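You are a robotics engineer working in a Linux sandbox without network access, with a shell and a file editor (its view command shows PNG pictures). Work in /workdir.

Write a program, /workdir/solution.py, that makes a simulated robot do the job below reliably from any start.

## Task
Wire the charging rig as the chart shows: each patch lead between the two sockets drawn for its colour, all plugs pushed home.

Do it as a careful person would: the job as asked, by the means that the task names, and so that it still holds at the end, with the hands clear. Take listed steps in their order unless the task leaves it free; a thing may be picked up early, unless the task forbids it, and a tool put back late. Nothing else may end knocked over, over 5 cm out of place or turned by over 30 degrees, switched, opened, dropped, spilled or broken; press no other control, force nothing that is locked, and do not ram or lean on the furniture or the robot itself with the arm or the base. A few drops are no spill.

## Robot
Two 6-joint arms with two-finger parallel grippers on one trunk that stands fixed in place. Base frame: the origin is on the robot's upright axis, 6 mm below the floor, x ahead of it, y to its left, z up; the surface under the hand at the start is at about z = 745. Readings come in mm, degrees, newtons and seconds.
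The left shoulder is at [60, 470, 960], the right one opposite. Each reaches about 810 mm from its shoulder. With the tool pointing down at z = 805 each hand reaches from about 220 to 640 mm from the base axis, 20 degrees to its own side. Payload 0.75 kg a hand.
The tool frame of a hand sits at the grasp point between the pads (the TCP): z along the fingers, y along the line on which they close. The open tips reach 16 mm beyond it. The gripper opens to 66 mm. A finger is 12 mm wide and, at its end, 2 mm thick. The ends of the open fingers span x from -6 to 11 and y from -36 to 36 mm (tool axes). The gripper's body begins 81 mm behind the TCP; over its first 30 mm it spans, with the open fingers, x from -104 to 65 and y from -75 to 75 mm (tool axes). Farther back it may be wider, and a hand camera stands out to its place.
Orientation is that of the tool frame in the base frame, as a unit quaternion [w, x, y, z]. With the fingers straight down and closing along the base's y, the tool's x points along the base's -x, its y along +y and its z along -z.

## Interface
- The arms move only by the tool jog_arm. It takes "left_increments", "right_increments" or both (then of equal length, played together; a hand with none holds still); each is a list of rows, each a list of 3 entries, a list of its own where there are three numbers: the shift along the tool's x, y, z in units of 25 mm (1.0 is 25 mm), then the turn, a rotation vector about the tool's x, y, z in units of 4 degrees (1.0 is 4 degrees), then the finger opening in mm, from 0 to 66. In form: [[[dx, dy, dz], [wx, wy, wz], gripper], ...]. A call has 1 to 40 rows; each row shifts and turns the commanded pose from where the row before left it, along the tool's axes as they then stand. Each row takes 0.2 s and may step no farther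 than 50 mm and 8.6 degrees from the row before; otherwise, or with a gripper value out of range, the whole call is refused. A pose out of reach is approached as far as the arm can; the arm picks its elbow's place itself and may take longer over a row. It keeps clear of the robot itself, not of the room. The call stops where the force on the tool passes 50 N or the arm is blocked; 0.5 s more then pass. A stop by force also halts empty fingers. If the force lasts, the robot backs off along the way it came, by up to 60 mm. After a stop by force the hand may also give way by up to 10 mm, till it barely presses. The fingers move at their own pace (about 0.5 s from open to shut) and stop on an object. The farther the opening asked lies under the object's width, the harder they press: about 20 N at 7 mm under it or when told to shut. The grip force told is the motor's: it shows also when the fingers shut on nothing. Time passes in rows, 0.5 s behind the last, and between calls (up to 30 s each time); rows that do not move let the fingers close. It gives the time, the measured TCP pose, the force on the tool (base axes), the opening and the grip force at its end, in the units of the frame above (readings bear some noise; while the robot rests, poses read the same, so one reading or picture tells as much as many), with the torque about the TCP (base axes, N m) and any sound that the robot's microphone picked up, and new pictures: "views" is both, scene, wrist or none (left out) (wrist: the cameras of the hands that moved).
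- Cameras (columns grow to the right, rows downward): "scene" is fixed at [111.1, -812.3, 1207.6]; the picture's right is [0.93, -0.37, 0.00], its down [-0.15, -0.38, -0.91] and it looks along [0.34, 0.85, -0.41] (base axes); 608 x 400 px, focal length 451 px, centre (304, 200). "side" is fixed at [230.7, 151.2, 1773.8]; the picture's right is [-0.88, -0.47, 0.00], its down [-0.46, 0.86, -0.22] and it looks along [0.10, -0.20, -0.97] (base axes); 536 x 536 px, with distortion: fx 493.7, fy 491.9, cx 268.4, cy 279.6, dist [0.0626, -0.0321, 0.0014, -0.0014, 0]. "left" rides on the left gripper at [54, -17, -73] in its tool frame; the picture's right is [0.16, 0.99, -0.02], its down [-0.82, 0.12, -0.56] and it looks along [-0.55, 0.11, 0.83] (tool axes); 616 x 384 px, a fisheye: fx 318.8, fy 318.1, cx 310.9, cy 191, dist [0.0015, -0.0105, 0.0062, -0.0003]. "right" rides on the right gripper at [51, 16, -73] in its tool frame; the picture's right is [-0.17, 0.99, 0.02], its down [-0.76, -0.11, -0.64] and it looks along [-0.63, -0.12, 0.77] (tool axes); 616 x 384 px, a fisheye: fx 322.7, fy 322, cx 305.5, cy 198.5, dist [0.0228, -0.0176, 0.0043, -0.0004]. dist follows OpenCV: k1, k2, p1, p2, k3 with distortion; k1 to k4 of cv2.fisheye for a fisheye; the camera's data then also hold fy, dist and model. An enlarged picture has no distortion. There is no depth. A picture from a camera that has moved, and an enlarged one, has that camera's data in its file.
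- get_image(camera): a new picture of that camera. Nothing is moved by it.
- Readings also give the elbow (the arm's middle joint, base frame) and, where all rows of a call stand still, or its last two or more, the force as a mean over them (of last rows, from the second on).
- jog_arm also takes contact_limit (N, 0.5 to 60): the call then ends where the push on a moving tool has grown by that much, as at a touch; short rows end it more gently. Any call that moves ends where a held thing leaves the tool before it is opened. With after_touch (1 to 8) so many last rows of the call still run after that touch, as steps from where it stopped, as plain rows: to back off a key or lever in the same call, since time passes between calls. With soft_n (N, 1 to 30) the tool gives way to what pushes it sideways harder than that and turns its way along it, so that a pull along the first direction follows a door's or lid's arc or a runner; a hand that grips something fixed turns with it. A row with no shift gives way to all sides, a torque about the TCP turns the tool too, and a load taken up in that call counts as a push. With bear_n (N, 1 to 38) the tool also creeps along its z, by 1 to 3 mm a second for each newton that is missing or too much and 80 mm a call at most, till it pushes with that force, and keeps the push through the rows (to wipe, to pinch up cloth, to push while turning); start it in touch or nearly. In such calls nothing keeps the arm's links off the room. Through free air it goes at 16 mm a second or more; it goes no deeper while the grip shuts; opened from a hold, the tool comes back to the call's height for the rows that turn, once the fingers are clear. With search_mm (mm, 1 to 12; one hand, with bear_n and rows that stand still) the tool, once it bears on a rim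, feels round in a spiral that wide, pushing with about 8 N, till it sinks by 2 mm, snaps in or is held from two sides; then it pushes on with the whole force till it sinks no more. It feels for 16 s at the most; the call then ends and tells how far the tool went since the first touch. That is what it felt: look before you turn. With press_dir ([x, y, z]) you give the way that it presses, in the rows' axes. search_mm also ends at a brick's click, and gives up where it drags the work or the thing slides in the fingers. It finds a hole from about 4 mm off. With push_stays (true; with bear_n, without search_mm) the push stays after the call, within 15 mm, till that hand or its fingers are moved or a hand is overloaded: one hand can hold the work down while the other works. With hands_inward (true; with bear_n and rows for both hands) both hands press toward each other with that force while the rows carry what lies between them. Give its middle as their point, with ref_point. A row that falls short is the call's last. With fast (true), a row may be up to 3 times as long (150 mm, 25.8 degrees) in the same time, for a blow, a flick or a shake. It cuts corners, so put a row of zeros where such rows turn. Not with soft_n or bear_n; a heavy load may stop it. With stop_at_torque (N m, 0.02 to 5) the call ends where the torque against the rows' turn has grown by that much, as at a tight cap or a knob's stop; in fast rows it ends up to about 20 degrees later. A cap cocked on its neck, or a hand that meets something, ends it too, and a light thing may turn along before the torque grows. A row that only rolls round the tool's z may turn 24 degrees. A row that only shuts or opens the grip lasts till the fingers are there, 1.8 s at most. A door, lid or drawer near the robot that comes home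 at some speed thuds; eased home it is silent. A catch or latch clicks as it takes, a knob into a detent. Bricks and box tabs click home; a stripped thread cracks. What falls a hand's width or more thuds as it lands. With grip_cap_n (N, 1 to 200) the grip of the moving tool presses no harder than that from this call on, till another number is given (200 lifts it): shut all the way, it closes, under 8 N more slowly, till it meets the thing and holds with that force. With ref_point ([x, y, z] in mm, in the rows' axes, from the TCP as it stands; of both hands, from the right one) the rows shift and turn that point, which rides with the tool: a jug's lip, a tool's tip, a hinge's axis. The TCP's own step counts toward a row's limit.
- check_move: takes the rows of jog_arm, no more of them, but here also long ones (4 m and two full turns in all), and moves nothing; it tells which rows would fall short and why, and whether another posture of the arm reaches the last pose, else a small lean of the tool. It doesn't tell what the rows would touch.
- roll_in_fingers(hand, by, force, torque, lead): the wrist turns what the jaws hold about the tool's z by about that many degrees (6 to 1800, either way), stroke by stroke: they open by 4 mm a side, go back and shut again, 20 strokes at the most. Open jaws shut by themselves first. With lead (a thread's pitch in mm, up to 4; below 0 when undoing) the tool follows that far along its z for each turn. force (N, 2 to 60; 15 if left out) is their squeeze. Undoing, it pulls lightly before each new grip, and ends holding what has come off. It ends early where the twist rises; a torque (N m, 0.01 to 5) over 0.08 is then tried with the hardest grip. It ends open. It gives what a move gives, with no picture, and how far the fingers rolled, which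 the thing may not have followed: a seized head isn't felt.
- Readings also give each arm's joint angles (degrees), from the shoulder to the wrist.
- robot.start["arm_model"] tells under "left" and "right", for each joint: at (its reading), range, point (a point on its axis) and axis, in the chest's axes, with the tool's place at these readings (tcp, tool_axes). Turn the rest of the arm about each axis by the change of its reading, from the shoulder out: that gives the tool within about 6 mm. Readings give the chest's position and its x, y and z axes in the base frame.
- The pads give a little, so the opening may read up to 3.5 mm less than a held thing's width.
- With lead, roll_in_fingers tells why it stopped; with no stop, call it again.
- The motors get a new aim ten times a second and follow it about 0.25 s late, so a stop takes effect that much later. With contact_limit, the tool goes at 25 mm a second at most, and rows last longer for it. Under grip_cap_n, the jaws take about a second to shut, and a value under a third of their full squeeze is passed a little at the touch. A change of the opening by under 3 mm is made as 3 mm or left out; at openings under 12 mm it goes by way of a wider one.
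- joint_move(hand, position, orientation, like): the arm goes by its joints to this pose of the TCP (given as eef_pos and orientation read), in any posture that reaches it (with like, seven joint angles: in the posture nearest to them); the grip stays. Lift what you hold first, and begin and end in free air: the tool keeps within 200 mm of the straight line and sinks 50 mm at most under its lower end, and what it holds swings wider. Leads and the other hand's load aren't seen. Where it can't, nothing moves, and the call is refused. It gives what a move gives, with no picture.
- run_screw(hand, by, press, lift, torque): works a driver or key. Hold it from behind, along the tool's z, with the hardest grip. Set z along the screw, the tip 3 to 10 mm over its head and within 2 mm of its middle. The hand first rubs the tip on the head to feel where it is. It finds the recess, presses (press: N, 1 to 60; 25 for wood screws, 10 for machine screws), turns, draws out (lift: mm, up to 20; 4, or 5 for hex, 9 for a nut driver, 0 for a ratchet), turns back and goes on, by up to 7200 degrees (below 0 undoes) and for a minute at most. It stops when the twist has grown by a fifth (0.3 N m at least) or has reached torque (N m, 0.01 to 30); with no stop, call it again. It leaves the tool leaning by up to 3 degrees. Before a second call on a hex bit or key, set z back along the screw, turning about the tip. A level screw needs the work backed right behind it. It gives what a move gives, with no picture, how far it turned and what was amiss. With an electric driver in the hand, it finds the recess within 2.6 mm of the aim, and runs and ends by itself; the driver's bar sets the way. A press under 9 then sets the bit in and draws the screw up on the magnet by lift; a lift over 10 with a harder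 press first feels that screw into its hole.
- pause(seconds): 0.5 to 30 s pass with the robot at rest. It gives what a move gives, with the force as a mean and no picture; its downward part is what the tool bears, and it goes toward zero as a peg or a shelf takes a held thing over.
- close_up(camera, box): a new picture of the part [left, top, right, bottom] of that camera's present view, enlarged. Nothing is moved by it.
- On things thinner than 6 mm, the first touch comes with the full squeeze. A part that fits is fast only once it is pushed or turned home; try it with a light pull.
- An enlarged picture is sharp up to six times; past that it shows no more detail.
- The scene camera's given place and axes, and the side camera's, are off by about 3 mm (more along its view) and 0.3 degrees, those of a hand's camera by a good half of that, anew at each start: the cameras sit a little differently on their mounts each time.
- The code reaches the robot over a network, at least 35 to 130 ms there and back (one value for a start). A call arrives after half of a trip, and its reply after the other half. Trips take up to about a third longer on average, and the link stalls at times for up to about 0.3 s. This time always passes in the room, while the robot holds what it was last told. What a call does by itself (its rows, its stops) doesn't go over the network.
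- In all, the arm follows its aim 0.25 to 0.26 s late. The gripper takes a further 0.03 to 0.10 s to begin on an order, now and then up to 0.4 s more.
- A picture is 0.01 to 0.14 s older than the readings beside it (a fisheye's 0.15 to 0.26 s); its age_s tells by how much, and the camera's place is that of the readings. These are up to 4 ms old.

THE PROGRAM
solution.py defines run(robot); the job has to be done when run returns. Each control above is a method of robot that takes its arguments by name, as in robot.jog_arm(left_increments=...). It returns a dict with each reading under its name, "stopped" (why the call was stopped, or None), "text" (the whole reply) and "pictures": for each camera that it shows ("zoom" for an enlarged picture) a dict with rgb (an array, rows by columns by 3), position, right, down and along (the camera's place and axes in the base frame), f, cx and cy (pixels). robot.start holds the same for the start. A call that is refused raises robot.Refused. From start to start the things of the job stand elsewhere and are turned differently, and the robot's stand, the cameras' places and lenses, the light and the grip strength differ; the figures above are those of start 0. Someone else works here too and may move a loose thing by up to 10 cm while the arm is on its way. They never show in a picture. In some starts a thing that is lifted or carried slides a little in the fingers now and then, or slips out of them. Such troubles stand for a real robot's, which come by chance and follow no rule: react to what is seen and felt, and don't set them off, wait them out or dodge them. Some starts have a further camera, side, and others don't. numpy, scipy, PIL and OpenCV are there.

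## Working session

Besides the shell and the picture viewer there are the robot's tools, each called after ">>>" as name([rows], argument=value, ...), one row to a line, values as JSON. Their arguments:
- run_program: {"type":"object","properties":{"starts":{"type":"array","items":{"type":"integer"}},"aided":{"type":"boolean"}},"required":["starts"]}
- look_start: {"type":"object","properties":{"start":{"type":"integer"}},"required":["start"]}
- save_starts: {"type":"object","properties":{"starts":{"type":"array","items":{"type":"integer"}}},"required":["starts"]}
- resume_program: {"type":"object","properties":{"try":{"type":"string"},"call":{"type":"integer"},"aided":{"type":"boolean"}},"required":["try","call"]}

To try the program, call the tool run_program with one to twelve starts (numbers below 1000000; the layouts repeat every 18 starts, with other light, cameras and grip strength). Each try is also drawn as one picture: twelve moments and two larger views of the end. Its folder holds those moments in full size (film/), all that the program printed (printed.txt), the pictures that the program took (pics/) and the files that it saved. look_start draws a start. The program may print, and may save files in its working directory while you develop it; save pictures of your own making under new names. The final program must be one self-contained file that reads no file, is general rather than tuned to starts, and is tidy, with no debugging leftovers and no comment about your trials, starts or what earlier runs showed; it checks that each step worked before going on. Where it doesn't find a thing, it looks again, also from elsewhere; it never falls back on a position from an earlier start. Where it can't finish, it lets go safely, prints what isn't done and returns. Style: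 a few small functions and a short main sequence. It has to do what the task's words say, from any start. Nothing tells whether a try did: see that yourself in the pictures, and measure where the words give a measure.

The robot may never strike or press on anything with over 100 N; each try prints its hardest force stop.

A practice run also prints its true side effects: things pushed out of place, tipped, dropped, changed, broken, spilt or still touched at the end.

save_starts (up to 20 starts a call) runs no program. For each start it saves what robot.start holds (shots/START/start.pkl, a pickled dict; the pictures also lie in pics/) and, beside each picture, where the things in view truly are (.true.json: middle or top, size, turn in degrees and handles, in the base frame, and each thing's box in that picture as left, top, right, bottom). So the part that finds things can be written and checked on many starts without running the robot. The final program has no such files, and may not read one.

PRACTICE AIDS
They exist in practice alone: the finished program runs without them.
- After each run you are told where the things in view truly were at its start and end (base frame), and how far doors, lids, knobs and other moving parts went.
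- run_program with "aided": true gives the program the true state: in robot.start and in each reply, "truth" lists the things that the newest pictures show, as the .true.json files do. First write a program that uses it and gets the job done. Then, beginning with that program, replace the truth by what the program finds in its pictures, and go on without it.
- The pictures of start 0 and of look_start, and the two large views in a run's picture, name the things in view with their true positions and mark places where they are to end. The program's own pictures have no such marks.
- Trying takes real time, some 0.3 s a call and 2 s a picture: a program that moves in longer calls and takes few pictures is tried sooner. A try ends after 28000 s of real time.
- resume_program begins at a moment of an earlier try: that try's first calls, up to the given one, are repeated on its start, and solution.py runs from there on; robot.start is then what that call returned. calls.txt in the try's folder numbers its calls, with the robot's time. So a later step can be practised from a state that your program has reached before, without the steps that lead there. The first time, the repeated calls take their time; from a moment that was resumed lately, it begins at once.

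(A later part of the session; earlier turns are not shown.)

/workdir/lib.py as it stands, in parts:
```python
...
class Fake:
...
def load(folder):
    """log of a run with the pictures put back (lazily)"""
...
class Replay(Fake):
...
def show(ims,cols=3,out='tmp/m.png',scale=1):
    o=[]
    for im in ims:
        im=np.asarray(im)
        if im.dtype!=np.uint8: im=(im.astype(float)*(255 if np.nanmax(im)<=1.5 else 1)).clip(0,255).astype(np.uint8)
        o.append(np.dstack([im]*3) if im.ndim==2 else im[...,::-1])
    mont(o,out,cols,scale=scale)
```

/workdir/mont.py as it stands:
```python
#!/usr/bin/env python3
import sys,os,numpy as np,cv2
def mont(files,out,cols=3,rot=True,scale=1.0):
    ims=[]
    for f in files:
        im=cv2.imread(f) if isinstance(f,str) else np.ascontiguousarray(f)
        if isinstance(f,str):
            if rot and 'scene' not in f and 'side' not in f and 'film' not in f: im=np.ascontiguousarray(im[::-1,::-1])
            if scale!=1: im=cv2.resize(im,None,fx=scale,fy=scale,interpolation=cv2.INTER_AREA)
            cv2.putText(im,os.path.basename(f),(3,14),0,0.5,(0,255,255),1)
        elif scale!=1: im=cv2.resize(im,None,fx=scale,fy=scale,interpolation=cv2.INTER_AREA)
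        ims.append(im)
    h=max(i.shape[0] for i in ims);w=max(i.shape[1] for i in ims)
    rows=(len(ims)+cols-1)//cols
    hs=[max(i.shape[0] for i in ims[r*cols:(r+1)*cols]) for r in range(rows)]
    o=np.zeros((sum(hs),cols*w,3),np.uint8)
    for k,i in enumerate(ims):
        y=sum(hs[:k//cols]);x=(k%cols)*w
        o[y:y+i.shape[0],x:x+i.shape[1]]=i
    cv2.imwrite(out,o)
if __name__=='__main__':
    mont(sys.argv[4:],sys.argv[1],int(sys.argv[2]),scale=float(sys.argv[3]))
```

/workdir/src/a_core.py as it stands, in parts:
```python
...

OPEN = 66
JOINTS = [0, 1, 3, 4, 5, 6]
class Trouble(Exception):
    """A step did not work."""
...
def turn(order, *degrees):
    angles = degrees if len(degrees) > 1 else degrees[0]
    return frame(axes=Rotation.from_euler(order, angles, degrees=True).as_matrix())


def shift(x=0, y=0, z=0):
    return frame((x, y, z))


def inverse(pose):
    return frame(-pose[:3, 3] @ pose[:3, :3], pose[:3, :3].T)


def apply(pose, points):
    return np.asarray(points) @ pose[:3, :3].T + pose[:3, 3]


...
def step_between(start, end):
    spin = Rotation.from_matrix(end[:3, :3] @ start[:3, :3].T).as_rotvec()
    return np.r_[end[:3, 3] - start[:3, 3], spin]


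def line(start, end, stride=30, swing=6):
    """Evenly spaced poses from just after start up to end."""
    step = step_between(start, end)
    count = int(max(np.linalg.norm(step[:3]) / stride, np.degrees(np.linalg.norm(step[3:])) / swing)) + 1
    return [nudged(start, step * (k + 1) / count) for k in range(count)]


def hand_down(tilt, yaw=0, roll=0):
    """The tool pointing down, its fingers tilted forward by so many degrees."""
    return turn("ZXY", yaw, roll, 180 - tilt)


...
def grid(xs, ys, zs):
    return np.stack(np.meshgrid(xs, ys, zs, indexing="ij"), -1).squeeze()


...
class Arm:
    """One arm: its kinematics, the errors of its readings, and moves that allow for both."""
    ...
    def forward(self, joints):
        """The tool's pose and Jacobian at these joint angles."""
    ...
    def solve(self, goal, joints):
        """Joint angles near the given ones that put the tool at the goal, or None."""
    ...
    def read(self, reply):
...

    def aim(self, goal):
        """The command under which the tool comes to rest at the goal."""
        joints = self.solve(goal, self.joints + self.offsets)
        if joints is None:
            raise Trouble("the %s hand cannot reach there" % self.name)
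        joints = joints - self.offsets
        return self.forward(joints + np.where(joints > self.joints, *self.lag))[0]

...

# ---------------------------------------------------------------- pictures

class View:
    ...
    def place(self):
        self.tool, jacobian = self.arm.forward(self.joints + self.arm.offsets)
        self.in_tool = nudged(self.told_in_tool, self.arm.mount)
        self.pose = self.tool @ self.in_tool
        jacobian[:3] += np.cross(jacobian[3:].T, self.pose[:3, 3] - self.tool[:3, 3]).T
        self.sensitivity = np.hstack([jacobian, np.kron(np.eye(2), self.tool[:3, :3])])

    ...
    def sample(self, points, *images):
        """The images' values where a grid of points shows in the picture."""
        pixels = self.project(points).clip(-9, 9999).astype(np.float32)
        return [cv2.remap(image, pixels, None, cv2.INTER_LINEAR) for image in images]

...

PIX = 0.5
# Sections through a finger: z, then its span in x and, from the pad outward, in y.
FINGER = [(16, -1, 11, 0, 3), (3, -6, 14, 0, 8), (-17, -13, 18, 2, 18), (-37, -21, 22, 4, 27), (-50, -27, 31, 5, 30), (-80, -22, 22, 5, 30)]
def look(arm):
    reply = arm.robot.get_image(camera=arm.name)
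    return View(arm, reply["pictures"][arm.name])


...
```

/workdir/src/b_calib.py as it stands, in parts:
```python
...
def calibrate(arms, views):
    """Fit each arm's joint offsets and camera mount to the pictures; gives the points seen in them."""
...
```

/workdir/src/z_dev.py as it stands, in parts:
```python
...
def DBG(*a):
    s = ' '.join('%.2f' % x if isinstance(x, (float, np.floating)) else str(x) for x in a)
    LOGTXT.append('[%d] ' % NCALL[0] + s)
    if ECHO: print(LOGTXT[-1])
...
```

```bash
cd /workdir; python - <<'E'
s=open('src/a_core.py').read()
a=s.index('    def aim(self, goal):');b=s.index('# ---------------------------------------------------------------- pictures')
s=s[:a]+'''    def commands(self, goals, stride):
        """Commands that take the tool straight through the goals, each joint led by its lag."""
        joints, pose, commands = self.joints + self.offsets, self.pose, []
        for goal in goals:
            for pose in line(pose, goal, stride, max(stride / 5, 2)):
                before, joints = joints, self.solve(pose, joints)
                if joints is None:
                    raise Trouble("the %s hand cannot reach there" % self.name)
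                self.falling = (joints < before).astype(int)
                commands.append(self.forward(joints - self.offsets + self.lag[self.falling, range(6)])[0])
        return commands

    def learn_lag(self):
        wanted = self.solve(self.command, self.joints)
        if wanted is not None:
            lag = self.lag[self.falling, range(6)]
            self.lag[self.falling, range(6)] = (lag + (wanted - self.joints).clip(-0.04, 0.04)) / 2

    def rows(self, commands):
        rows = []
        for command in commands:
            for pose in line(self.command, command, 49, 8.4):
                step = step_between(np.eye(4), inverse(self.command) @ pose)
                rows.append([(step[:3] / 25).tolist(), (np.degrees(step[3:]) / 4).tolist(), self.opening])
                self.command = pose
        return rows


def jog(commands, rest=1, **options):
    """Send each arm along its list of commands; True if they got to the end."""
    rows = {arm: arm.rows(path) for arm, path in commands.items()}
    length = max(map(len, rows.values())) + rest
    if length > 40:
        raise Trouble("the way is too long")
    for arm, own in rows.items():
        options[arm.name + "_increments"] = own + [[[0, 0, 0], [0, 0, 0], arm.opening]] * (length - len(own))
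    reply = arm.robot.jog_arm(**options)
    cut_short = reply["stopped"] or "out of reach" in reply["text"]
    for arm in commands:
        arm.read(reply)
        if cut_short:
            arm.command = arm.forward(arm.joints)[0]
    return not cut_short


def move_together(goals, stride=30):
    """Move through free air along the goals given for each arm."""
    if not jog({arm: arm.commands(own, stride) for arm, own in goals.items()}, rest=2):
        raise Trouble("a move was cut short")
    for arm in goals:
        arm.learn_lag()


def move(arm, *goals, stride=30):
    move_together({arm: goals}, stride)


'''+s[b:]
s=s.replace(' - PIX',' - 0.5').replace('PIX = 0.5\n','')
open('src/a_core.py','w').write(s)
E
cat > src/c_rig.py <<'E'


# ---------------------------------------------------------------- the rig

def sweep(arms):
    """Pictures of the bench from well above it, with both hands in many postures."""
    views = []
    for y in (400, 270, 140, 10):
        for x, z, tilt, yaw in ((330, 950, -10, 0), (400, 890, 12, 20), (370, 920, 30, -20)):
            move_together({arm: [shift(x, y - 205 + 205 * arm.side, z) @ hand_down(tilt, yaw)] for arm in arms})
            views += [look(arm) for arm in arms]
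    return views
E
cat > build.sh <<'E'
#!/bin/bash
# build.sh [experiment.py]: development build with the recorder
cd /workdir; cat src/[a-y]_*.py $1 src/z_dev.py > solution.py; python -m py_compile solution.py
E
chmod +x build.sh
cat > e1.py <<'E'

def run(robot):
    arms = [Arm(robot, 'left'), Arm(robot, 'right')]
    sweep(arms)
    for a in arms: DBG(np.degrees(a.lag))
E
./build.sh e1.py; python - <<'E'
from lib import *
for s in range(18):
    st=pickle.load(open(f'shots/{s}/start.pkl','rb'));print(s,st['left_eef_pos'],st['right_eef_pos'])
a=Arm(Fake(st),'left')
for y in (400,10):
    for x, z, tilt, yaw in ((330, 950, -10, 0), (400, 890, 12, 20), (400, 890, 12, -20), (370, 920, 30, -20), (370, 920, 30, 20)):
        print(y,np.degrees(a.solve(shift(x,y,z)@hand_down(tilt,yaw),a.joints)))
print(hand_down(20))
E
```

```text
0 [344.9, 81.3, 1001.6] [358.0, -216.4, 1069.5]
1 [358.5, 323.3, 1123.8] [282.9, -63.0, 1071.7]
2 [273.8, 96.9, 1055.0] [312.0, -167.6, 1102.7]
3 [334.1, 118.3, 1041.5] [322.8, -145.2, 1060.5]
4 [336.7, 111.2, 1032.7] [306.7, -176.1, 1079.4]
5 [320.3, 152.8, 1055.2] [338.8, -102.0, 996.7]
6 [336.2, 112.5, 1038.6] [311.2, -170.2, 1108.0]
7 [343.3, 239.8, 1067.9] [346.2, -73.2, 1021.1]
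8 [331.9, 124.1, 1054.7] [331.5, -125.2, 1047.4]
9 [302.1, 184.1, 1086.8] [280.4, -76.5, 1084.1]
10 [337.8, 108.2, 1034.1] [360.6, -212.6, 1033.1]
11 [372.7, 361.2, 1127.9] [351.2, -43.2, 998.0]
12 [335.3, 112.7, 1000.0] [327.3, -134.0, 1020.2]
13 [300.4, 188.5, 1080.9] [334.8, -114.2, 997.3]
14 [319.3, 153.3, 1026.3] [337.9, -106.9, 1031.8]
15 [337.1, 109.7, 1044.4] [272.6, -99.3, 1078.0]
16 [374.1, 188.0, 995.9] [332.5, -121.6, 994.8]
17 [283.2, 64.9, 1056.9] [408.0, -282.1, 1042.0]
400 [ 12.93  -4.37 117.33   2.3   76.85  12.18]
400 [ 15.63   1.53 123.69  -9.75  45.44  41.87]
400 [ 10.5    0.47 125.02   2.89  42.74 -11.46]
400 [  9.41 -16.23 141.16  12.05  26.04 -20.1 ]
400 [ 25.73 -12.19 137.37 -35.17  38.36  70.51]
10 [56.48 44.29 43.13  8.45 98.08 57.22]
10 [ 57.59  48.17  47.65 -11.79  81.75  79.  ]
10 [55.97 41.66 59.73 -7.48 69.05 38.02]
10 [ 63.08  28.54  81.38 -26.28  50.36  56.46]
10 [ 66.37  41.66  58.25 -30.43  79.62  91.81]
[[-0.94  0.    0.34  0.  ]
 [ 0.    1.    0.    0.  ]
 [-0.34  0.   -0.94  0.  ]
 [ 0.    0.    0.    1.  ]]
```

>>> run_program(starts=[0,1,2,3,4,5,6,7,8], aided=true)

```text
start 0: the program ran to its end; ended at 32 s after 36 calls; force stops 0; side effects: none; picture: runs/008_start0/film.png
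truly, at the start (base frame, mm): red patch lead middle [380.0, 96.0, 749.0]; red patch plug middle [471.0, 149.0, 752.0], turned -73.0 degrees; red patch plug middle [480.0, 95.0, 752.0], turned -74.0 degrees; yellow patch lead middle [392.0, 309.0, 748.0]; yellow patch plug middle [497.0, 294.0, 752.0], turned -112.0 degrees; yellow patch plug middle [478.0, 246.0, 752.0], turned -112.0 degrees; purple patch lead middle [338.0, -138.0, 748.0]; purple patch plug middle [439.0, -121.0, 752.0], turned -95.0 degrees; purple patch plug middle [434.0, -173.0, 752.0], turned -95.0 degrees; black patch lead middle [360.0, 9.0, 749.0]; black patch plug middle [458.0, -29.0, 752.0], turned -124.0 degrees; black patch plug middle [430.0, -74.0, 752.0], turned -127.0 degrees; blue patch lead middle [280.0, -362.0, 749.0]; blue patch plug middle [378.0, -331.0, 752.0], turned -87.0 degrees; blue patch plug middle [379.0, -383.0, 752.0], turned -89.0 degrees; green patch lead middle [296.0, -291.0, 748.0]
truly, at the end (base frame, mm): red patch lead middle [380.0, 96.0, 749.0]; red patch plug middle [471.0, 149.0, 752.0], turned -73.0 degrees; red patch plug middle [480.0, 95.0, 752.0], turned -74.0 degrees; yellow patch lead middle [392.0, 309.0, 748.0]; yellow patch plug middle [497.0, 294.0, 752.0], turned -112.0 degrees; yellow patch plug middle [478.0, 246.0, 752.0], turned -112.0 degrees; purple patch lead middle [338.0, -138.0, 748.0]; purple patch plug middle [439.0, -121.0, 752.0], turned -95.0 degrees; purple patch plug middle [434.0, -173.0, 752.0], turned -95.0 degrees; black patch lead middle [360.0, 9.0, 749.0]; black patch plug middle [458.0, -29.0, 752.0], turned -124.0 degrees; black patch plug middle [430.0, -74.0, 752.0], turned -127.0 degrees; blue patch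 lead middle [280.0, -362.0, 749.0]; blue patch plug middle [378.0, -331.0, 752.0], turned -87.0 degrees; blue patch plug middle [379.0, -383.0, 752.0], turned -89.0 degrees; green patch lead middle [296.0, -291.0, 748.0]

start 1: the program ran to its end; ended at 29 s after 36 calls; force stops 0; side effects: none; picture: runs/008_start1/film.png
truly, at the start (base frame, mm): red patch lead middle [348.0, 339.0, 745.0]; red patch plug middle [445.0, 314.0, 748.0], turned -121.0 degrees; red patch plug middle [419.0, 268.0, 748.0], turned -119.0 degrees; yellow patch lead middle [437.0, 454.0, 745.0]; yellow patch plug middle [533.0, 501.0, 748.0], turned -82.0 degrees; yellow patch plug middle [540.0, 449.0, 748.0], turned -82.0 degrees; purple patch lead middle [362.0, 62.0, 745.0]; purple patch plug middle [458.0, 93.0, 748.0], turned -87.0 degrees; purple patch plug middle [461.0, 41.0, 748.0], turned -87.0 degrees; black patch lead middle [387.0, 278.0, 746.0]; black patch plug middle [489.0, 252.0, 748.0], turned -120.0 degrees; black patch plug middle [463.0, 206.0, 748.0], turned -120.0 degrees; blue patch lead middle [355.0, -144.0, 745.0]; blue patch plug middle [444.0, -191.0, 748.0], turned -133.0 degrees; blue patch plug middle [408.0, -229.0, 748.0], turned -133.0 degrees; green patch lead middle [335.0, -54.0, 745.0]
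truly, at the end (base frame, mm): red patch lead middle [348.0, 339.0, 745.0]; red patch plug middle [445.0, 314.0, 748.0], turned -121.0 degrees; red patch plug middle [419.0, 268.0, 748.0], turned -119.0 degrees; yellow patch lead middle [437.0, 454.0, 745.0]; yellow patch plug middle [533.0, 501.0, 748.0], turned -82.0 degrees; yellow patch plug middle [540.0, 449.0, 748.0], turned -82.0 degrees; purple patch lead middle [362.0, 62.0, 745.0]; purple patch plug middle [458.0, 93.0, 748.0], turned -87.0 degrees; purple patch plug middle [461.0, 41.0, 748.0], turned -87.0 degrees; black patch lead middle [387.0, 278.0, 746.0]; black patch plug middle [489.0, 252.0, 748.0], turned -120.0 degrees; black patch plug middle [463.0, 206.0, 748.0], turned -120.0 degrees; blue patch lead middle [355.0, -144.0, 745.0]; blue patch plug middle [444.0, -191.0, 748.0], turned -133.0 degrees; blue patch plug middle [408.0, -229.0, 748.0], turned -133.0 degrees; green patch lead middle [335.0, -54.0, 745.0]

start 2: the program ran to its end; ended at 31 s after 36 calls; force stops 0; side effects: none; picture: runs/008_start2/film.png
truly, at the start (base frame, mm): red patch lead middle [330.0, 246.0, 746.0]; red patch plug middle [430.0, 221.0, 749.0], turned -118.0 degrees; red patch plug middle [405.0, 176.0, 749.0], turned -119.0 degrees; yellow patch lead middle [300.0, 326.0, 746.0]; yellow patch plug middle [380.0, 396.0, 749.0], turned -63.0 degrees; yellow patch plug middle [404.0, 349.0, 749.0], turned -63.0 degrees; purple patch lead middle [323.0, -103.0, 745.0]; purple patch plug middle [402.0, -38.0, 749.0], turned -65.0 degrees; purple patch plug middle [424.0, -85.0, 749.0], turned -65.0 degrees; black patch lead middle [320.0, 131.0, 745.0]; black patch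 plug middle [424.0, 108.0, 749.0], turned -117.0 degrees; black patch plug middle [400.0, 61.0, 749.0], turned -117.0 degrees; blue patch lead middle [289.0, -276.0, 767.0]; blue patch plug middle [391.0, -282.0, 750.0], turned 179.0 degrees; blue patch plug middle [368.0, -323.0, 749.0], turned 177.0 degrees; green patch lead middle [313.0, -190.0, 745.0]
truly, at the end (base frame, mm): red patch lead middle [330.0, 246.0, 746.0]; red patch plug middle [430.0, 221.0, 749.0], turned -118.0 degrees; red patch plug middle [405.0, 176.0, 749.0], turned -119.0 degrees; yellow patch lead middle [300.0, 326.0, 746.0]; yellow patch plug middle [380.0, 396.0, 749.0], turned -63.0 degrees; yellow patch plug middle [404.0, 349.0, 749.0], turned -63.0 degrees; purple patch lead middle [323.0, -103.0, 745.0]; purple patch plug middle [402.0, -38.0, 749.0], turned -65.0 degrees; purple patch plug middle [424.0, -85.0, 749.0], turned -65.0 degrees; black patch lead middle [320.0, 131.0, 745.0]; black patch plug middle [424.0, 108.0, 749.0], turned -117.0 degrees; black patch plug middle [400.0, 61.0, 749.0], turned -117.0 degrees; blue patch lead middle [289.0, -276.0, 767.0]; blue patch plug middle [391.0, -282.0, 750.0], turned 179.0 degrees; blue patch plug middle [368.0, -323.0, 749.0], turned 177.0 degrees; green patch lead middle [313.0, -190.0, 745.0]

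start 3: the program ran to its end; ended at 34 s after 36 calls; force stops 0; side effects: none; picture: runs/008_start3/film.png
truly, at the start (base frame, mm): red patch lead middle [391.0, 199.0, 741.0]; red patch plug middle [477.0, 252.0, 745.0], turned -73.0 degrees; red patch plug middle [492.0, 202.0, 745.0], turned -73.0 degrees; yellow patch lead middle [305.0, 278.0, 741.0]; yellow patch plug middle [383.0, 349.0, 745.0], turned -61.0 degrees; yellow patch plug middle [407.0, 304.0, 745.0], turned -61.0 degrees; purple patch lead middle [383.0, -92.0, 741.0]; purple patch plug middle [440.0, -17.0, 745.0], turned -59.0 degrees; purple patch plug middle [482.0, -54.0, 745.0], turned -54.0 degrees; black patch lead middle [354.0, 24.0, 741.0]; black patch plug middle [421.0, 106.0, 745.0], turned -54.0 degrees; black patch plug middle [452.0, 64.0, 745.0], turned -54.0 degrees; blue patch lead middle [405.0, -334.0, 741.0]; blue patch plug middle [490.0, -280.0, 745.0], turned -72.0 degrees; blue patch plug middle [506.0, -330.0, 745.0], turned -72.0 degrees; green patch lead middle [390.0, -127.0, 744.0]
truly, at the end (base frame, mm): red patch lead middle [391.0, 199.0, 741.0]; red patch plug middle [477.0, 252.0, 745.0], turned -73.0 degrees; red patch plug middle [492.0, 202.0, 745.0], turned -73.0 degrees; yellow patch lead middle [305.0, 278.0, 741.0]; yellow patch plug middle [383.0, 349.0, 745.0], turned -61.0 degrees; yellow patch plug middle [407.0, 304.0, 745.0], turned -61.0 degrees; purple patch lead middle [383.0, -92.0, 741.0]; purple patch plug middle [440.0, -17.0, 745.0], turned -59.0 degrees; purple patch plug middle [482.0, -54.0, 745.0], turned -54.0 degrees; black patch lead middle [354.0, 24.0, 741.0]; black patch plug middle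 [421.0, 106.0, 745.0], turned -54.0 degrees; black patch plug middle [452.0, 64.0, 745.0], turned -54.0 degrees; blue patch lead middle [405.0, -334.0, 741.0]; blue patch plug middle [490.0, -280.0, 745.0], turned -72.0 degrees; blue patch plug middle [506.0, -330.0, 745.0], turned -72.0 degrees; green patch lead middle [390.0, -127.0, 744.0]

start 4: the program ran to its end; ended at 32 s after 36 calls; force stops 0; side effects: none; picture: runs/008_start4/film.png
truly, at the start (base frame, mm): red patch lead middle [303.0, 146.0, 746.0]; red patch plug middle [379.0, 215.0, 750.0], turned -62.0 degrees; red patch plug middle [403.0, 169.0, 750.0], turned -62.0 degrees; yellow patch lead middle [301.0, 296.0, 744.0]; yellow patch plug middle [404.0, 320.0, 750.0], turned -91.0 degrees; yellow patch plug middle [403.0, 268.0, 750.0], turned -91.0 degrees; purple patch lead middle [428.0, -48.0, 747.0]; purple patch plug middle [531.0, -45.0, 750.0], turned -103.0 degrees; purple patch plug middle [519.0, -96.0, 750.0], turned -103.0 degrees; black patch lead middle [362.0, 50.0, 747.0]; black patch plug middle [460.0, 93.0, 750.0], turned -81.0 degrees; black patch plug middle [469.0, 41.0, 750.0], turned -81.0 degrees; blue patch lead middle [423.0, -275.0, 747.0]; blue patch plug middle [524.0, -291.0, 750.0], turned -114.0 degrees; blue patch plug middle [503.0, -338.0, 750.0], turned -114.0 degrees; green patch lead middle [369.0, -214.0, 748.0]
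truly, at the end (base frame, mm): red patch lead middle [303.0, 146.0, 746.0]; red patch plug middle [379.0, 215.0, 750.0], turned -62.0 degrees; red patch plug middle [403.0, 169.0, 750.0], turned -62.0 degrees; yellow patch lead middle [301.0, 296.0, 744.0]; yellow patch plug middle [404.0, 320.0, 750.0], turned -91.0 degrees; yellow patch plug middle [403.0, 268.0, 750.0], turned -91.0 degrees; purple patch lead middle [428.0, -48.0, 747.0]; purple patch plug middle [531.0, -45.0, 750.0], turned -103.0 degrees; purple patch plug middle [519.0, -96.0, 750.0], turned -103.0 degrees; black patch lead middle [362.0, 50.0, 747.0]; black patch plug middle [460.0, 93.0, 750.0], turned -81.0 degrees; black patch plug middle [469.0, 41.0, 750.0], turned -81.0 degrees; blue patch lead middle [423.0, -275.0, 747.0]; blue patch plug middle [524.0, -291.0, 750.0], turned -114.0 degrees; blue patch plug middle [503.0, -338.0, 750.0], turned -114.0 degrees; green patch lead middle [369.0, -214.0, 748.0]

start 5: the program ran to its end; ended at 31 s after 36 calls; force stops 0; side effects: none; picture: runs/008_start5/film.png
truly, at the start (base frame, mm): red patch lead middle [376.0, 189.0, 744.0]; red patch plug middle [452.0, 258.0, 747.0], turned -62.0 degrees; red patch plug middle [475.0, 212.0, 747.0], turned -61.0 degrees; yellow patch lead middle [290.0, 322.0, 744.0]; yellow patch plug middle [375.0, 386.0, 747.0], turned -67.0 degrees; yellow patch plug middle [395.0, 339.0, 747.0], turned -67.0 degrees; purple patch lead middle [381.0, -66.0, 744.0]; purple patch plug middle [454.0, 4.0, 747.0], turned -61.0 degrees; purple patch plug middle [479.0, -42.0, 747.0], turned -61.0 degrees; black patch lead middle [306.0, 78.0, 744.0]; black patch plug middle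 [396.0, 109.0, 747.0], turned -85.0 degrees; black patch plug middle [420.0, 61.0, 747.0], turned -94.0 degrees; blue patch lead middle [294.0, -218.0, 745.0]; blue patch plug middle [396.0, -211.0, 747.0], turned -98.0 degrees; blue patch plug middle [387.0, -257.0, 747.0], turned -100.0 degrees; green patch lead middle [368.0, -162.0, 744.0]
truly, at the end (base frame, mm): red patch lead middle [376.0, 189.0, 744.0]; red patch plug middle [452.0, 258.0, 747.0], turned -62.0 degrees; red patch plug middle [475.0, 212.0, 747.0], turned -61.0 degrees; yellow patch lead middle [290.0, 322.0, 744.0]; yellow patch plug middle [375.0, 386.0, 747.0], turned -67.0 degrees; yellow patch plug middle [395.0, 339.0, 747.0], turned -67.0 degrees; purple patch lead middle [381.0, -66.0, 744.0]; purple patch plug middle [454.0, 4.0, 747.0], turned -61.0 degrees; purple patch plug middle [479.0, -42.0, 747.0], turned -61.0 degrees; black patch lead middle [306.0, 78.0, 744.0]; black patch plug middle [396.0, 109.0, 747.0], turned -85.0 degrees; black patch plug middle [420.0, 61.0, 747.0], turned -94.0 degrees; blue patch lead middle [294.0, -218.0, 745.0]; blue patch plug middle [396.0, -211.0, 747.0], turned -98.0 degrees; blue patch plug middle [387.0, -257.0, 747.0], turned -100.0 degrees; green patch lead middle [368.0, -162.0, 744.0]

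start 6: the program ran to its end; ended at 34 s after 36 calls; force stops 0; side effects: none; picture: runs/008_start6/film.png
truly, at the start (base frame, mm): red patch lead middle [324.0, 104.0, 744.0]; red patch plug middle [407.0, 164.0, 747.0], turned -68.0 degrees; red patch plug middle [425.0, 115.0, 747.0], turned -68.0 degrees; yellow patch lead middle [375.0, 255.0, 744.0]; yellow patch plug middle [480.0, 262.0, 747.0], turned -100.0 degrees; yellow patch plug middle [471.0, 211.0, 747.0], turned -100.0 degrees; purple patch lead middle [434.0, -88.0, 744.0]; purple patch plug middle [535.0, -73.0, 747.0], turned -96.0 degrees; purple patch plug middle [529.0, -125.0, 747.0], turned -96.0 degrees; black patch lead middle [351.0, 45.0, 744.0]; black patch plug middle [458.0, 51.0, 747.0], turned -101.0 degrees; black patch plug middle [447.0, 0.0, 747.0], turned -101.0 degrees; blue patch lead middle [361.0, -366.0, 744.0]; blue patch plug middle [437.0, -297.0, 747.0], turned -63.0 degrees; blue patch plug middle [460.0, -343.0, 747.0], turned -63.0 degrees; green patch lead middle [439.0, -250.0, 744.0]
truly, at the end (base frame, mm): red patch lead middle [324.0, 104.0, 744.0]; red patch plug middle [407.0, 164.0, 747.0], turned -68.0 degrees; red patch plug middle [425.0, 115.0, 747.0], turned -68.0 degrees; yellow patch lead middle [375.0, 255.0, 744.0]; yellow patch plug middle [480.0, 262.0, 747.0], turned -100.0 degrees; yellow patch plug middle [471.0, 211.0, 747.0], turned -100.0 degrees; purple patch lead middle [434.0, -88.0, 744.0]; purple patch plug middle [535.0, -73.0, 747.0], turned -96.0 degrees; purple patch plug middle [529.0, -125.0, 747.0], turned -96.0 degrees; black patch lead middle [351.0, 45.0, 744.0]; black patch plug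 middle [458.0, 51.0, 747.0], turned -101.0 degrees; black patch plug middle [447.0, 0.0, 747.0], turned -101.0 degrees; blue patch lead middle [361.0, -366.0, 744.0]; blue patch plug middle [437.0, -297.0, 747.0], turned -63.0 degrees; blue patch plug middle [460.0, -343.0, 747.0], turned -63.0 degrees; green patch lead middle [439.0, -250.0, 744.0]

start 7: the program ran to its end; ended at 30 s after 36 calls; force stops 0; side effects: none; picture: runs/008_start7/film.png
truly, at the start (base frame, mm): red patch lead middle [366.0, 309.0, 744.0]; red patch plug middle [456.0, 354.0, 747.0], turned -78.0 degrees; red patch plug middle [466.0, 303.0, 747.0], turned -78.0 degrees; yellow patch lead middle [263.0, 371.0, 742.0]; yellow patch plug middle [328.0, 452.0, 747.0], turned -54.0 degrees; yellow patch plug middle [359.0, 410.0, 747.0], turned -54.0 degrees; purple patch lead middle [356.0, 42.0, 744.0]; purple patch plug middle [420.0, 118.0, 747.0], turned -55.0 degrees; purple patch plug middle [450.0, 75.0, 747.0], turned -55.0 degrees; black patch lead middle [272.0, 197.0, 742.0]; black patch plug middle [374.0, 176.0, 747.0], turned -116.0 degrees; black patch plug middle [351.0, 129.0, 747.0], turned -116.0 degrees; blue patch lead middle [399.0, -170.0, 744.0]; blue patch plug middle [483.0, -116.0, 747.0], turned -72.0 degrees; blue patch plug middle [499.0, -165.0, 747.0], turned -72.0 degrees; green patch lead middle [408.0, -81.0, 744.0]
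truly, at the end (base frame, mm): red patch lead middle [366.0, 309.0, 744.0]; red patch plug middle [456.0, 354.0, 747.0], turned -78.0 degrees; red patch plug middle [466.0, 303.0, 747.0], turned -78.0 degrees; yellow patch lead middle [263.0, 371.0, 742.0]; yellow patch plug middle [328.0, 452.0, 747.0], turned -54.0 degrees; yellow patch plug middle [359.0, 410.0, 747.0], turned -54.0 degrees; purple patch lead middle [356.0, 42.0, 744.0]; purple patch plug middle [420.0, 118.0, 747.0], turned -55.0 degrees; purple patch plug middle [450.0, 75.0, 747.0], turned -55.0 degrees; black patch lead middle [272.0, 197.0, 742.0]; black patch plug middle [374.0, 176.0, 747.0], turned -116.0 degrees; black patch plug middle [351.0, 129.0, 747.0], turned -116.0 degrees; blue patch lead middle [399.0, -170.0, 744.0]; blue patch plug middle [483.0, -116.0, 747.0], turned -72.0 degrees; blue patch plug middle [499.0, -165.0, 747.0], turned -72.0 degrees; green patch lead middle [408.0, -81.0, 744.0]

start 8: the program ran to its end; ended at 31 s after 36 calls; force stops 0; side effects: none; picture: runs/008_start8/film.png
truly, at the start (base frame, mm): red patch lead middle [340.0, 157.0, 747.0]; red patch plug middle [434.0, 202.0, 749.0], turned -78.0 degrees; red patch plug middle [442.0, 149.0, 749.0], turned -79.0 degrees; yellow patch lead middle [444.0, 318.0, 746.0]; yellow patch plug middle [539.0, 366.0, 749.0], turned -77.0 degrees; yellow patch plug middle [551.0, 315.0, 749.0], turned -77.0 degrees; purple patch lead middle [368.0, -17.0, 746.0]; purple patch plug middle [465.0, -48.0, 749.0], turned -122.0 degrees; purple patch plug middle [437.0, -92.0, 749.0], turned -122.0 degrees; black patch lead middle [383.0, 93.0, 746.0]; black patch plug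 middle [491.0, 94.0, 749.0], turned -104.0 degrees; black patch plug middle [479.0, 43.0, 749.0], turned -103.0 degrees; blue patch lead middle [322.0, -272.0, 747.0]; blue patch plug middle [414.0, -224.0, 750.0], turned -76.0 degrees; blue patch plug middle [425.0, -276.0, 749.0], turned -77.0 degrees; green patch lead middle [390.0, -234.0, 746.0]
truly, at the end (base frame, mm): red patch lead middle [340.0, 157.0, 747.0]; red patch plug middle [434.0, 202.0, 749.0], turned -78.0 degrees; red patch plug middle [442.0, 149.0, 749.0], turned -79.0 degrees; yellow patch lead middle [444.0, 318.0, 746.0]; yellow patch plug middle [539.0, 366.0, 749.0], turned -77.0 degrees; yellow patch plug middle [551.0, 315.0, 749.0], turned -77.0 degrees; purple patch lead middle [368.0, -17.0, 746.0]; purple patch plug middle [465.0, -48.0, 749.0], turned -122.0 degrees; purple patch plug middle [437.0, -92.0, 749.0], turned -122.0 degrees; black patch lead middle [383.0, 93.0, 746.0]; black patch plug middle [491.0, 94.0, 749.0], turned -104.0 degrees; black patch plug middle [479.0, 43.0, 749.0], turned -103.0 degrees; blue patch lead middle [322.0, -272.0, 747.0]; blue patch plug middle [414.0, -224.0, 750.0], turned -76.0 degrees; blue patch plug middle [425.0, -276.0, 749.0], turned -77.0 degrees; green patch lead middle [390.0, -234.0, 746.0]
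```

```bash
cd /workdir; cat runs/008_start[0-2]/dbg.txt; cat > t2.py <<'E'
from lib import *
import lib
cv2.setNumThreads(1)
for s in sys.argv[1:]:
    rb=Replay(f'runs/008_start{s}');arms=[Arm(rb,'left'),Arm(rb,'right')];V=sweep(arms)
    P=calibrate(arms,V)
    for a in arms: print(s,np.degrees(a.offsets),a.mount[:3],np.degrees(a.mount[3:]));a.robot=None
    pickle.dump(([(a.offsets,a.mount) for a in arms],P),open(f'tmp/cal{s}.pkl','wb'))
E
export OMP_NUM_THREADS=1 OPENBLAS_NUM_THREADS=1; python t2.py 0 1 2 3 4 > tmp/a.txt & python t2.py 5 6 7 8 > tmp/b.txt; wait; cat tmp/a.txt tmp/b.txt; python mont.py tmp/m.png 4 0.65 $(ls runs/008_start4/pics/*_left.png | tail -12) $(ls runs/008_start4/pics/*_right.png | tail -12)
```

```text
[36] [[ 0.06  0.39  0.87 -0.05  0.31  0.21]
 [ 0.14 -1.51  0.24 -0.1  -0.78 -0.03]]
[36] [[ 0.27  0.78  0.29 -0.43  0.6   0.22]
 [-0.04 -0.99 -0.63 -0.45 -0.4   0.14]]
[36] cpu 0.41
[36] [[ 0.04  0.45  0.35  0.32  0.16  0.18]
 [-0.01 -1.72 -0.27  0.16 -0.58 -0.46]]
[36] [[ 0.3   0.82  0.08 -0.56  0.68  0.72]
 [-0.17 -0.76 -0.68 -1.   -0.26  0.16]]
[36] cpu 0.37
[36] [[ 0.16  0.49  0.16  0.08  0.03  0.39]
 [-0.18 -1.22 -0.14 -0.08 -0.3  -0.21]]
[36] [[ 0.28  0.62  0.24 -0.63  0.43  0.55]
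 [ 0.12 -0.93 -0.6  -0.8  -0.25  0.51]]
[36] cpu 0.37
[36] calib 1393 346 0.15 0.92 [0.06 0.06 0.07] [0.04 0.03 0.04] [  2  45  24  88  11 116  10  39  39  63  38 132  22  35  32  57  96  88  42  15  78  31 124  54]
0 [-0.55 -0.07 -0.24  1.53 -0.73 -1.02] [ 1.93  0.66 -2.3 ] [-0.04  0.   -0.01]
0 [-0.43 -0.37 -0.    1.13 -1.16 -2.83] [ 1.73  1.7  -0.54] [-0.08  0.05 -0.04]
[36] calib 1707 424 0.14 0.96 [0.09 0.07 0.08] [0.02 0.04 0.03] [ 29  36  56  92  44 144  39  46  68  60 112 139  58   8 133  25 162  51  45   0  80   0 198  11]
1 [ 0.92 -0.43 -0.34 -0.75 -1.08 -3.42] [ 1.25  3.36 -3.64] [ 0.06  0.12 -0.01]
1 [-1.24 -0.44 -0.33  1.85  2.12 -0.71] [ 1.48  0.34 -0.23] [-0.03 -0.03 -0.01]
[36] calib 1070 288 0.14 0.89 [0.15 0.1  0.09] [0.03 0.05 0.04] [  6   1  18  71  22  92   0  20  36  83  48  85  16  11  43  19 115  32  17   0  70   1 137  10]
2 [ 1.66 -0.07 -0.1  -2.37 -2.3  -4.96] [-0.11 -1.17  0.22] [0.05 0.22 0.07]
2 [ 0.23  0.53 -0.37 -2.54  1.29 -2.42] [ 2.    0.43 -3.34] [ 0.29 -0.4  -0.02]
[36] calib 1602 384 0.17 0.88 [0.11 0.06 0.11] [0.03 0.03 0.03] [  6  83  27  61  14 143  24  96  20  73  56 115  56  39  46  74  95 103  36   3  64  32  96  47]
3 [-0.87 -0.17 -0.17  3.27 -1.45 -2.35] [ 0.63  0.59 -0.56] [-0.07 -0.22  0.02]
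3 [ 0.06  0.14 -0.07 -1.79 -0.09  0.25] [0.48 3.12 0.12] [ 0.08 -0.18 -0.04]
[36] calib 1731 413 0.17 0.89 [0.09 0.08 0.08] [0.04 0.03 0.04] [  4  79   6  66  31 139  45 100  34  71  77 113  72  39  71  62 117  80  78   0  80  27 128  29]
4 [-0.32  0.09 -0.34  2.8  -1.28 -0.78] [-0.82  1.95  1.  ] [ 0.01 -0.02 -0.01]
4 [ 0.83  0.25  0.21 -4.78  0.41 -2.34] [1.27 2.93 0.55] [ 0.17 -0.09 -0.06]
[36] calib 1257 334 0.14 0.94 [0.07 0.07 0.08] [0.03 0.04 0.04] [  9  17  29  45  62  95  36  29  48  30 116  62  56  14  54  14 165  44  41   0  52   0 137  21]
5 [-0.62 -0.15 -0.55  1.71 -0.37  2.76] [2.61 0.48 0.29] [ 0.04  0.05 -0.04]
5 [ 0.88  0.18 -0.26 -2.44 -1.64  1.6 ] [0.89 1.64 0.7 ] [ 0.07 -0.18 -0.  ]
[36] calib 1798 436 0.17 0.90 [0.13 0.09 0.1 ] [0.04 0.04 0.03] [  3  71  17  88  25 108  21  62  29  98  89 116  73  59  48  79 146  67  78  23  99  34 156  36]
6 [ 0.96  0.33 -0.43 -3.68  0.88  1.01] [ 1.98 -2.75 -0.77] [-0.23  0.15  0.02]
6 [ 0.77  0.45 -0.2  -1.47 -0.5   0.7 ] [ 0.51  1.74 -0.91] [ 0.2  -0.04 -0.02]
[36] calib 1514 382 0.16 0.90 [0.07 0.06 0.09] [0.03 0.04 0.03] [ 15  54  35  46  68 115  43  29  50  44 102 121  43   1  72   9 149  76  46   0  74   1 132  33]
7 [ 0.3  -0.53  0.53  0.39 -0.2  -1.5 ] [ 2.09  1.29 -1.6 ] [ 0.11 -0.06 -0.01]
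7 [-0.23 -0.01  0.11 -0.63  2.23 -1.95] [-1.35  1.65  0.99] [-0.06 -0.16 -0.05]
[36] calib 1548 397 0.15 0.90 [0.1  0.09 0.11] [0.04 0.03 0.03] [  5  69  33  73  21 131  42  81  35  62  79  92  77  30  47  36 110  54  80   0  95   9 112  27]
8 [ 0.09 -0.08 -0.08  1.45  0.21  0.65] [-0.24  1.95 -3.69] [-0.03  0.07 -0.03]
8 [-1.66 -0.22  0.16  2.87  3.15 -1.14] [ 0.14  0.36 -1.67] [-0.03 -0.08 -0.02]
```

View /workdir/tmp/m.png

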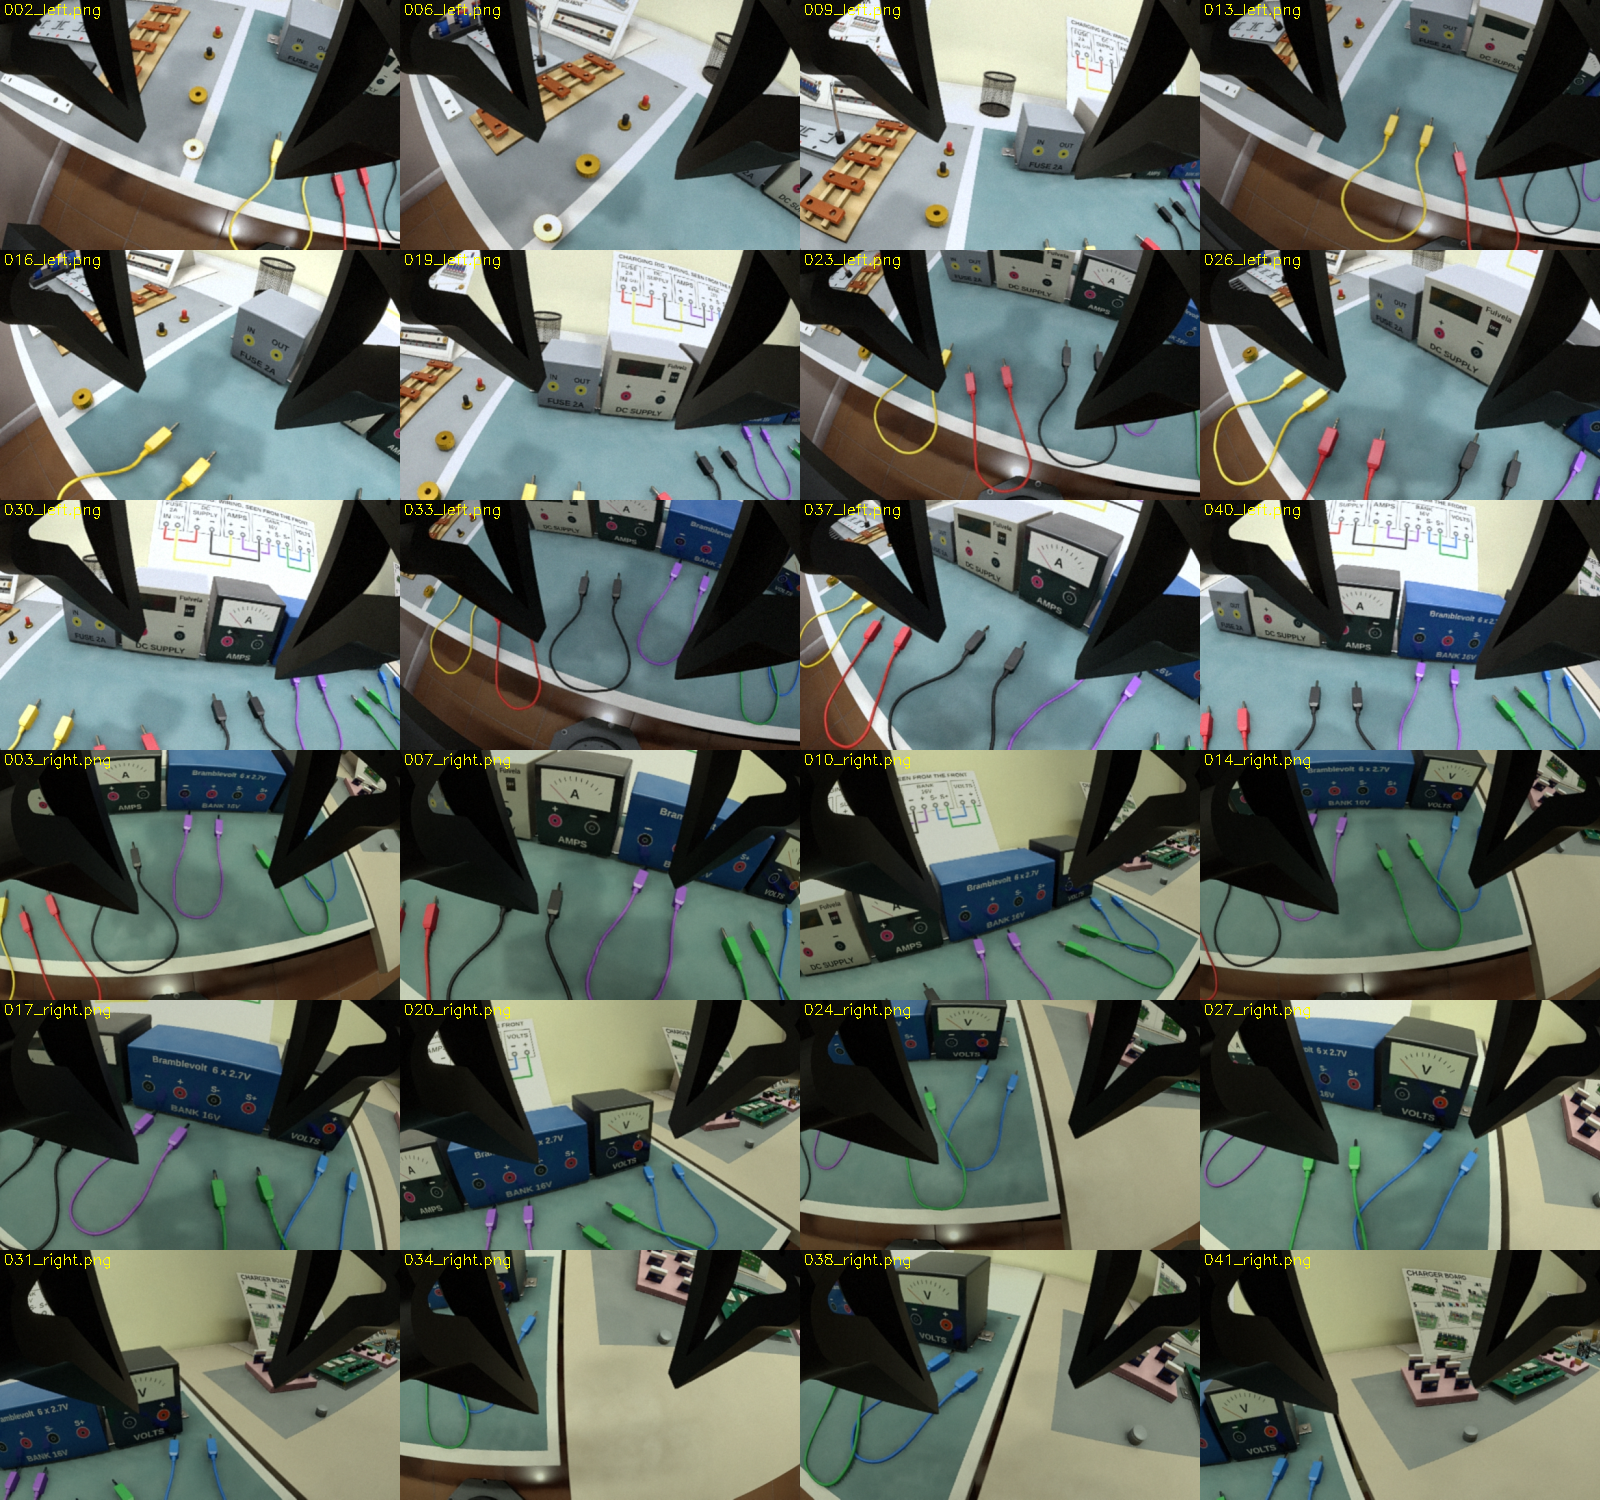

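```bash
cd /workdir; cat >> src/c_rig.py <<'E'


def find_panel(points):
    """The upright plane that the instruments' fronts share, as a frame with x into them and z = 0 at its origin."""
    flat = points[(points[:, 2] > BENCH) & (points[:, 2] < BENCH + 120) & (points[:, 0] < 750), :2]
    on = np.zeros(len(flat), bool)
    for yaw in np.radians(np.arange(-35, 35, 0.25)):
        depth = flat @ (np.cos(yaw), np.sin(yaw))
        near = np.abs(depth[:, None] - depth) < 2
        on = max(on, *near, key=np.count_nonzero)
    if on.sum() < 25:
        raise Trouble("the rig's front is not in sight")
    slope, x = least_squares(lambda fit: np.polyval(fit, flat[on, 1]) - flat[on, 0],
                             np.polyfit(flat[on, 1], flat[on, 0], 1), loss="cauchy", f_scale=0.4).x
    DBG("panel", on.sum(), len(flat), x, -np.degrees(np.arctan(slope)))
    return shift(x) @ turn("z", -np.degrees(np.arctan(slope)))


def mosaic(views, points, normal):
    """One picture of a flat grid of points, blended from the views that see it best."""
    total, weights = 0, 1e-30
    for view in views:
        colour, clear = view.sample(points, np.sqrt(view.rgb / np.float32(255)), ndimage.distance_transform_edt(np.pad(view.clear(), 1))[1:-1, 1:-1])
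        towards = points - view.pose[:3, 3]
        weight = (clear.clip(0, 30) * (np.abs(towards @ normal) / (towards ** 2).sum(-1)) ** 4)[..., None]
        total, weights = total + colour * weight, weights + weight
    return (total / weights).astype(np.float32)
E
sed -i 's/^OPEN = 66/OPEN = 66\nBENCH = 745/' src/a_core.py
cat >> lib.py <<'E'
def swept(s):
    rb=Replay(f'runs/008_start{s}');arms=[Arm(rb,'left'),Arm(rb,'right')]
    cal,P=pickle.load(open(f'tmp/cal{s}.pkl','rb'));V=sweep(arms)
    for a,c in zip(arms,cal): a.offsets,a.mount=c
    for v in V: v.place()
    return arms,V,P
E
cat > t3.py <<'E'
from lib import *
ims=[]
for s in range(9):
    arms,V,P=swept(s);pan=find_panel(P)
    pts=apply(pan,grid([0],np.arange(520,-420,-.5),np.arange(860,730,-.5)).swapaxes(0,1))
    ims.append(mosaic(V,pts,pan[:3,0]))
    print(np.histogram(P[(P[:,2]<770)&(P[:,2]>725)&(apply(inverse(pan),P)[:,0]<-5),2],np.arange(725,770,2))[0])
pickle.dump(ims,open('tmp/mos.pkl','wb'))
show(ims,1,scale=.85)
E
time python t3.py
```

```text
[36] panel 228 239 516.48 -4.15
[0 0 0 0 0 0 0 0 0 0 0 0 0 0 2 0 0 0 0 0 0 0]
[36] panel 313 323 507.22 -4.55
[0 0 0 0 0 0 0 0 0 0 0 0 0 0 0 1 1 0 0 0 0 0]
[36] panel 176 180 459.29 -0.05
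[0 0 0 0 0 0 0 0 0 0 0 0 0 0 0 0 0 0 0 0 0 0]
[36] panel 238 248 556.44 2.45
[0 0 0 0 0 0 0 0 0 0 3 0 2 0 0 0 0 0 0 0 0 0]
[36] panel 278 288 562.99 -1.79
[0 0 0 0 0 0 0 0 0 0 1 0 2 0 0 0 1 0 0 0 0 0]
[36] panel 191 198 513.56 2.40
[0 0 0 0 0 0 0 0 0 0 0 0 0 0 1 0 0 0 0 0 0 0]
[36] panel 240 271 567.26 -0.13
[0 0 0 0 0 0 0 0 0 1 4 3 2 1 0 0 0 0 0 0 0 0]
[36] panel 211 216 536.11 1.80
[0 0 0 0 0 0 0 0 0 0 0 2 1 0 2 0 0 0 0 0 0 0]
[36] panel 260 271 548.73 -7.01
[0 0 0 0 0 0 0 0 0 1 0 0 0 1 1 1 0 0 0 0 0 0]
real	0m16.978s
user	0m16.682s
sys	0m1.162s
```

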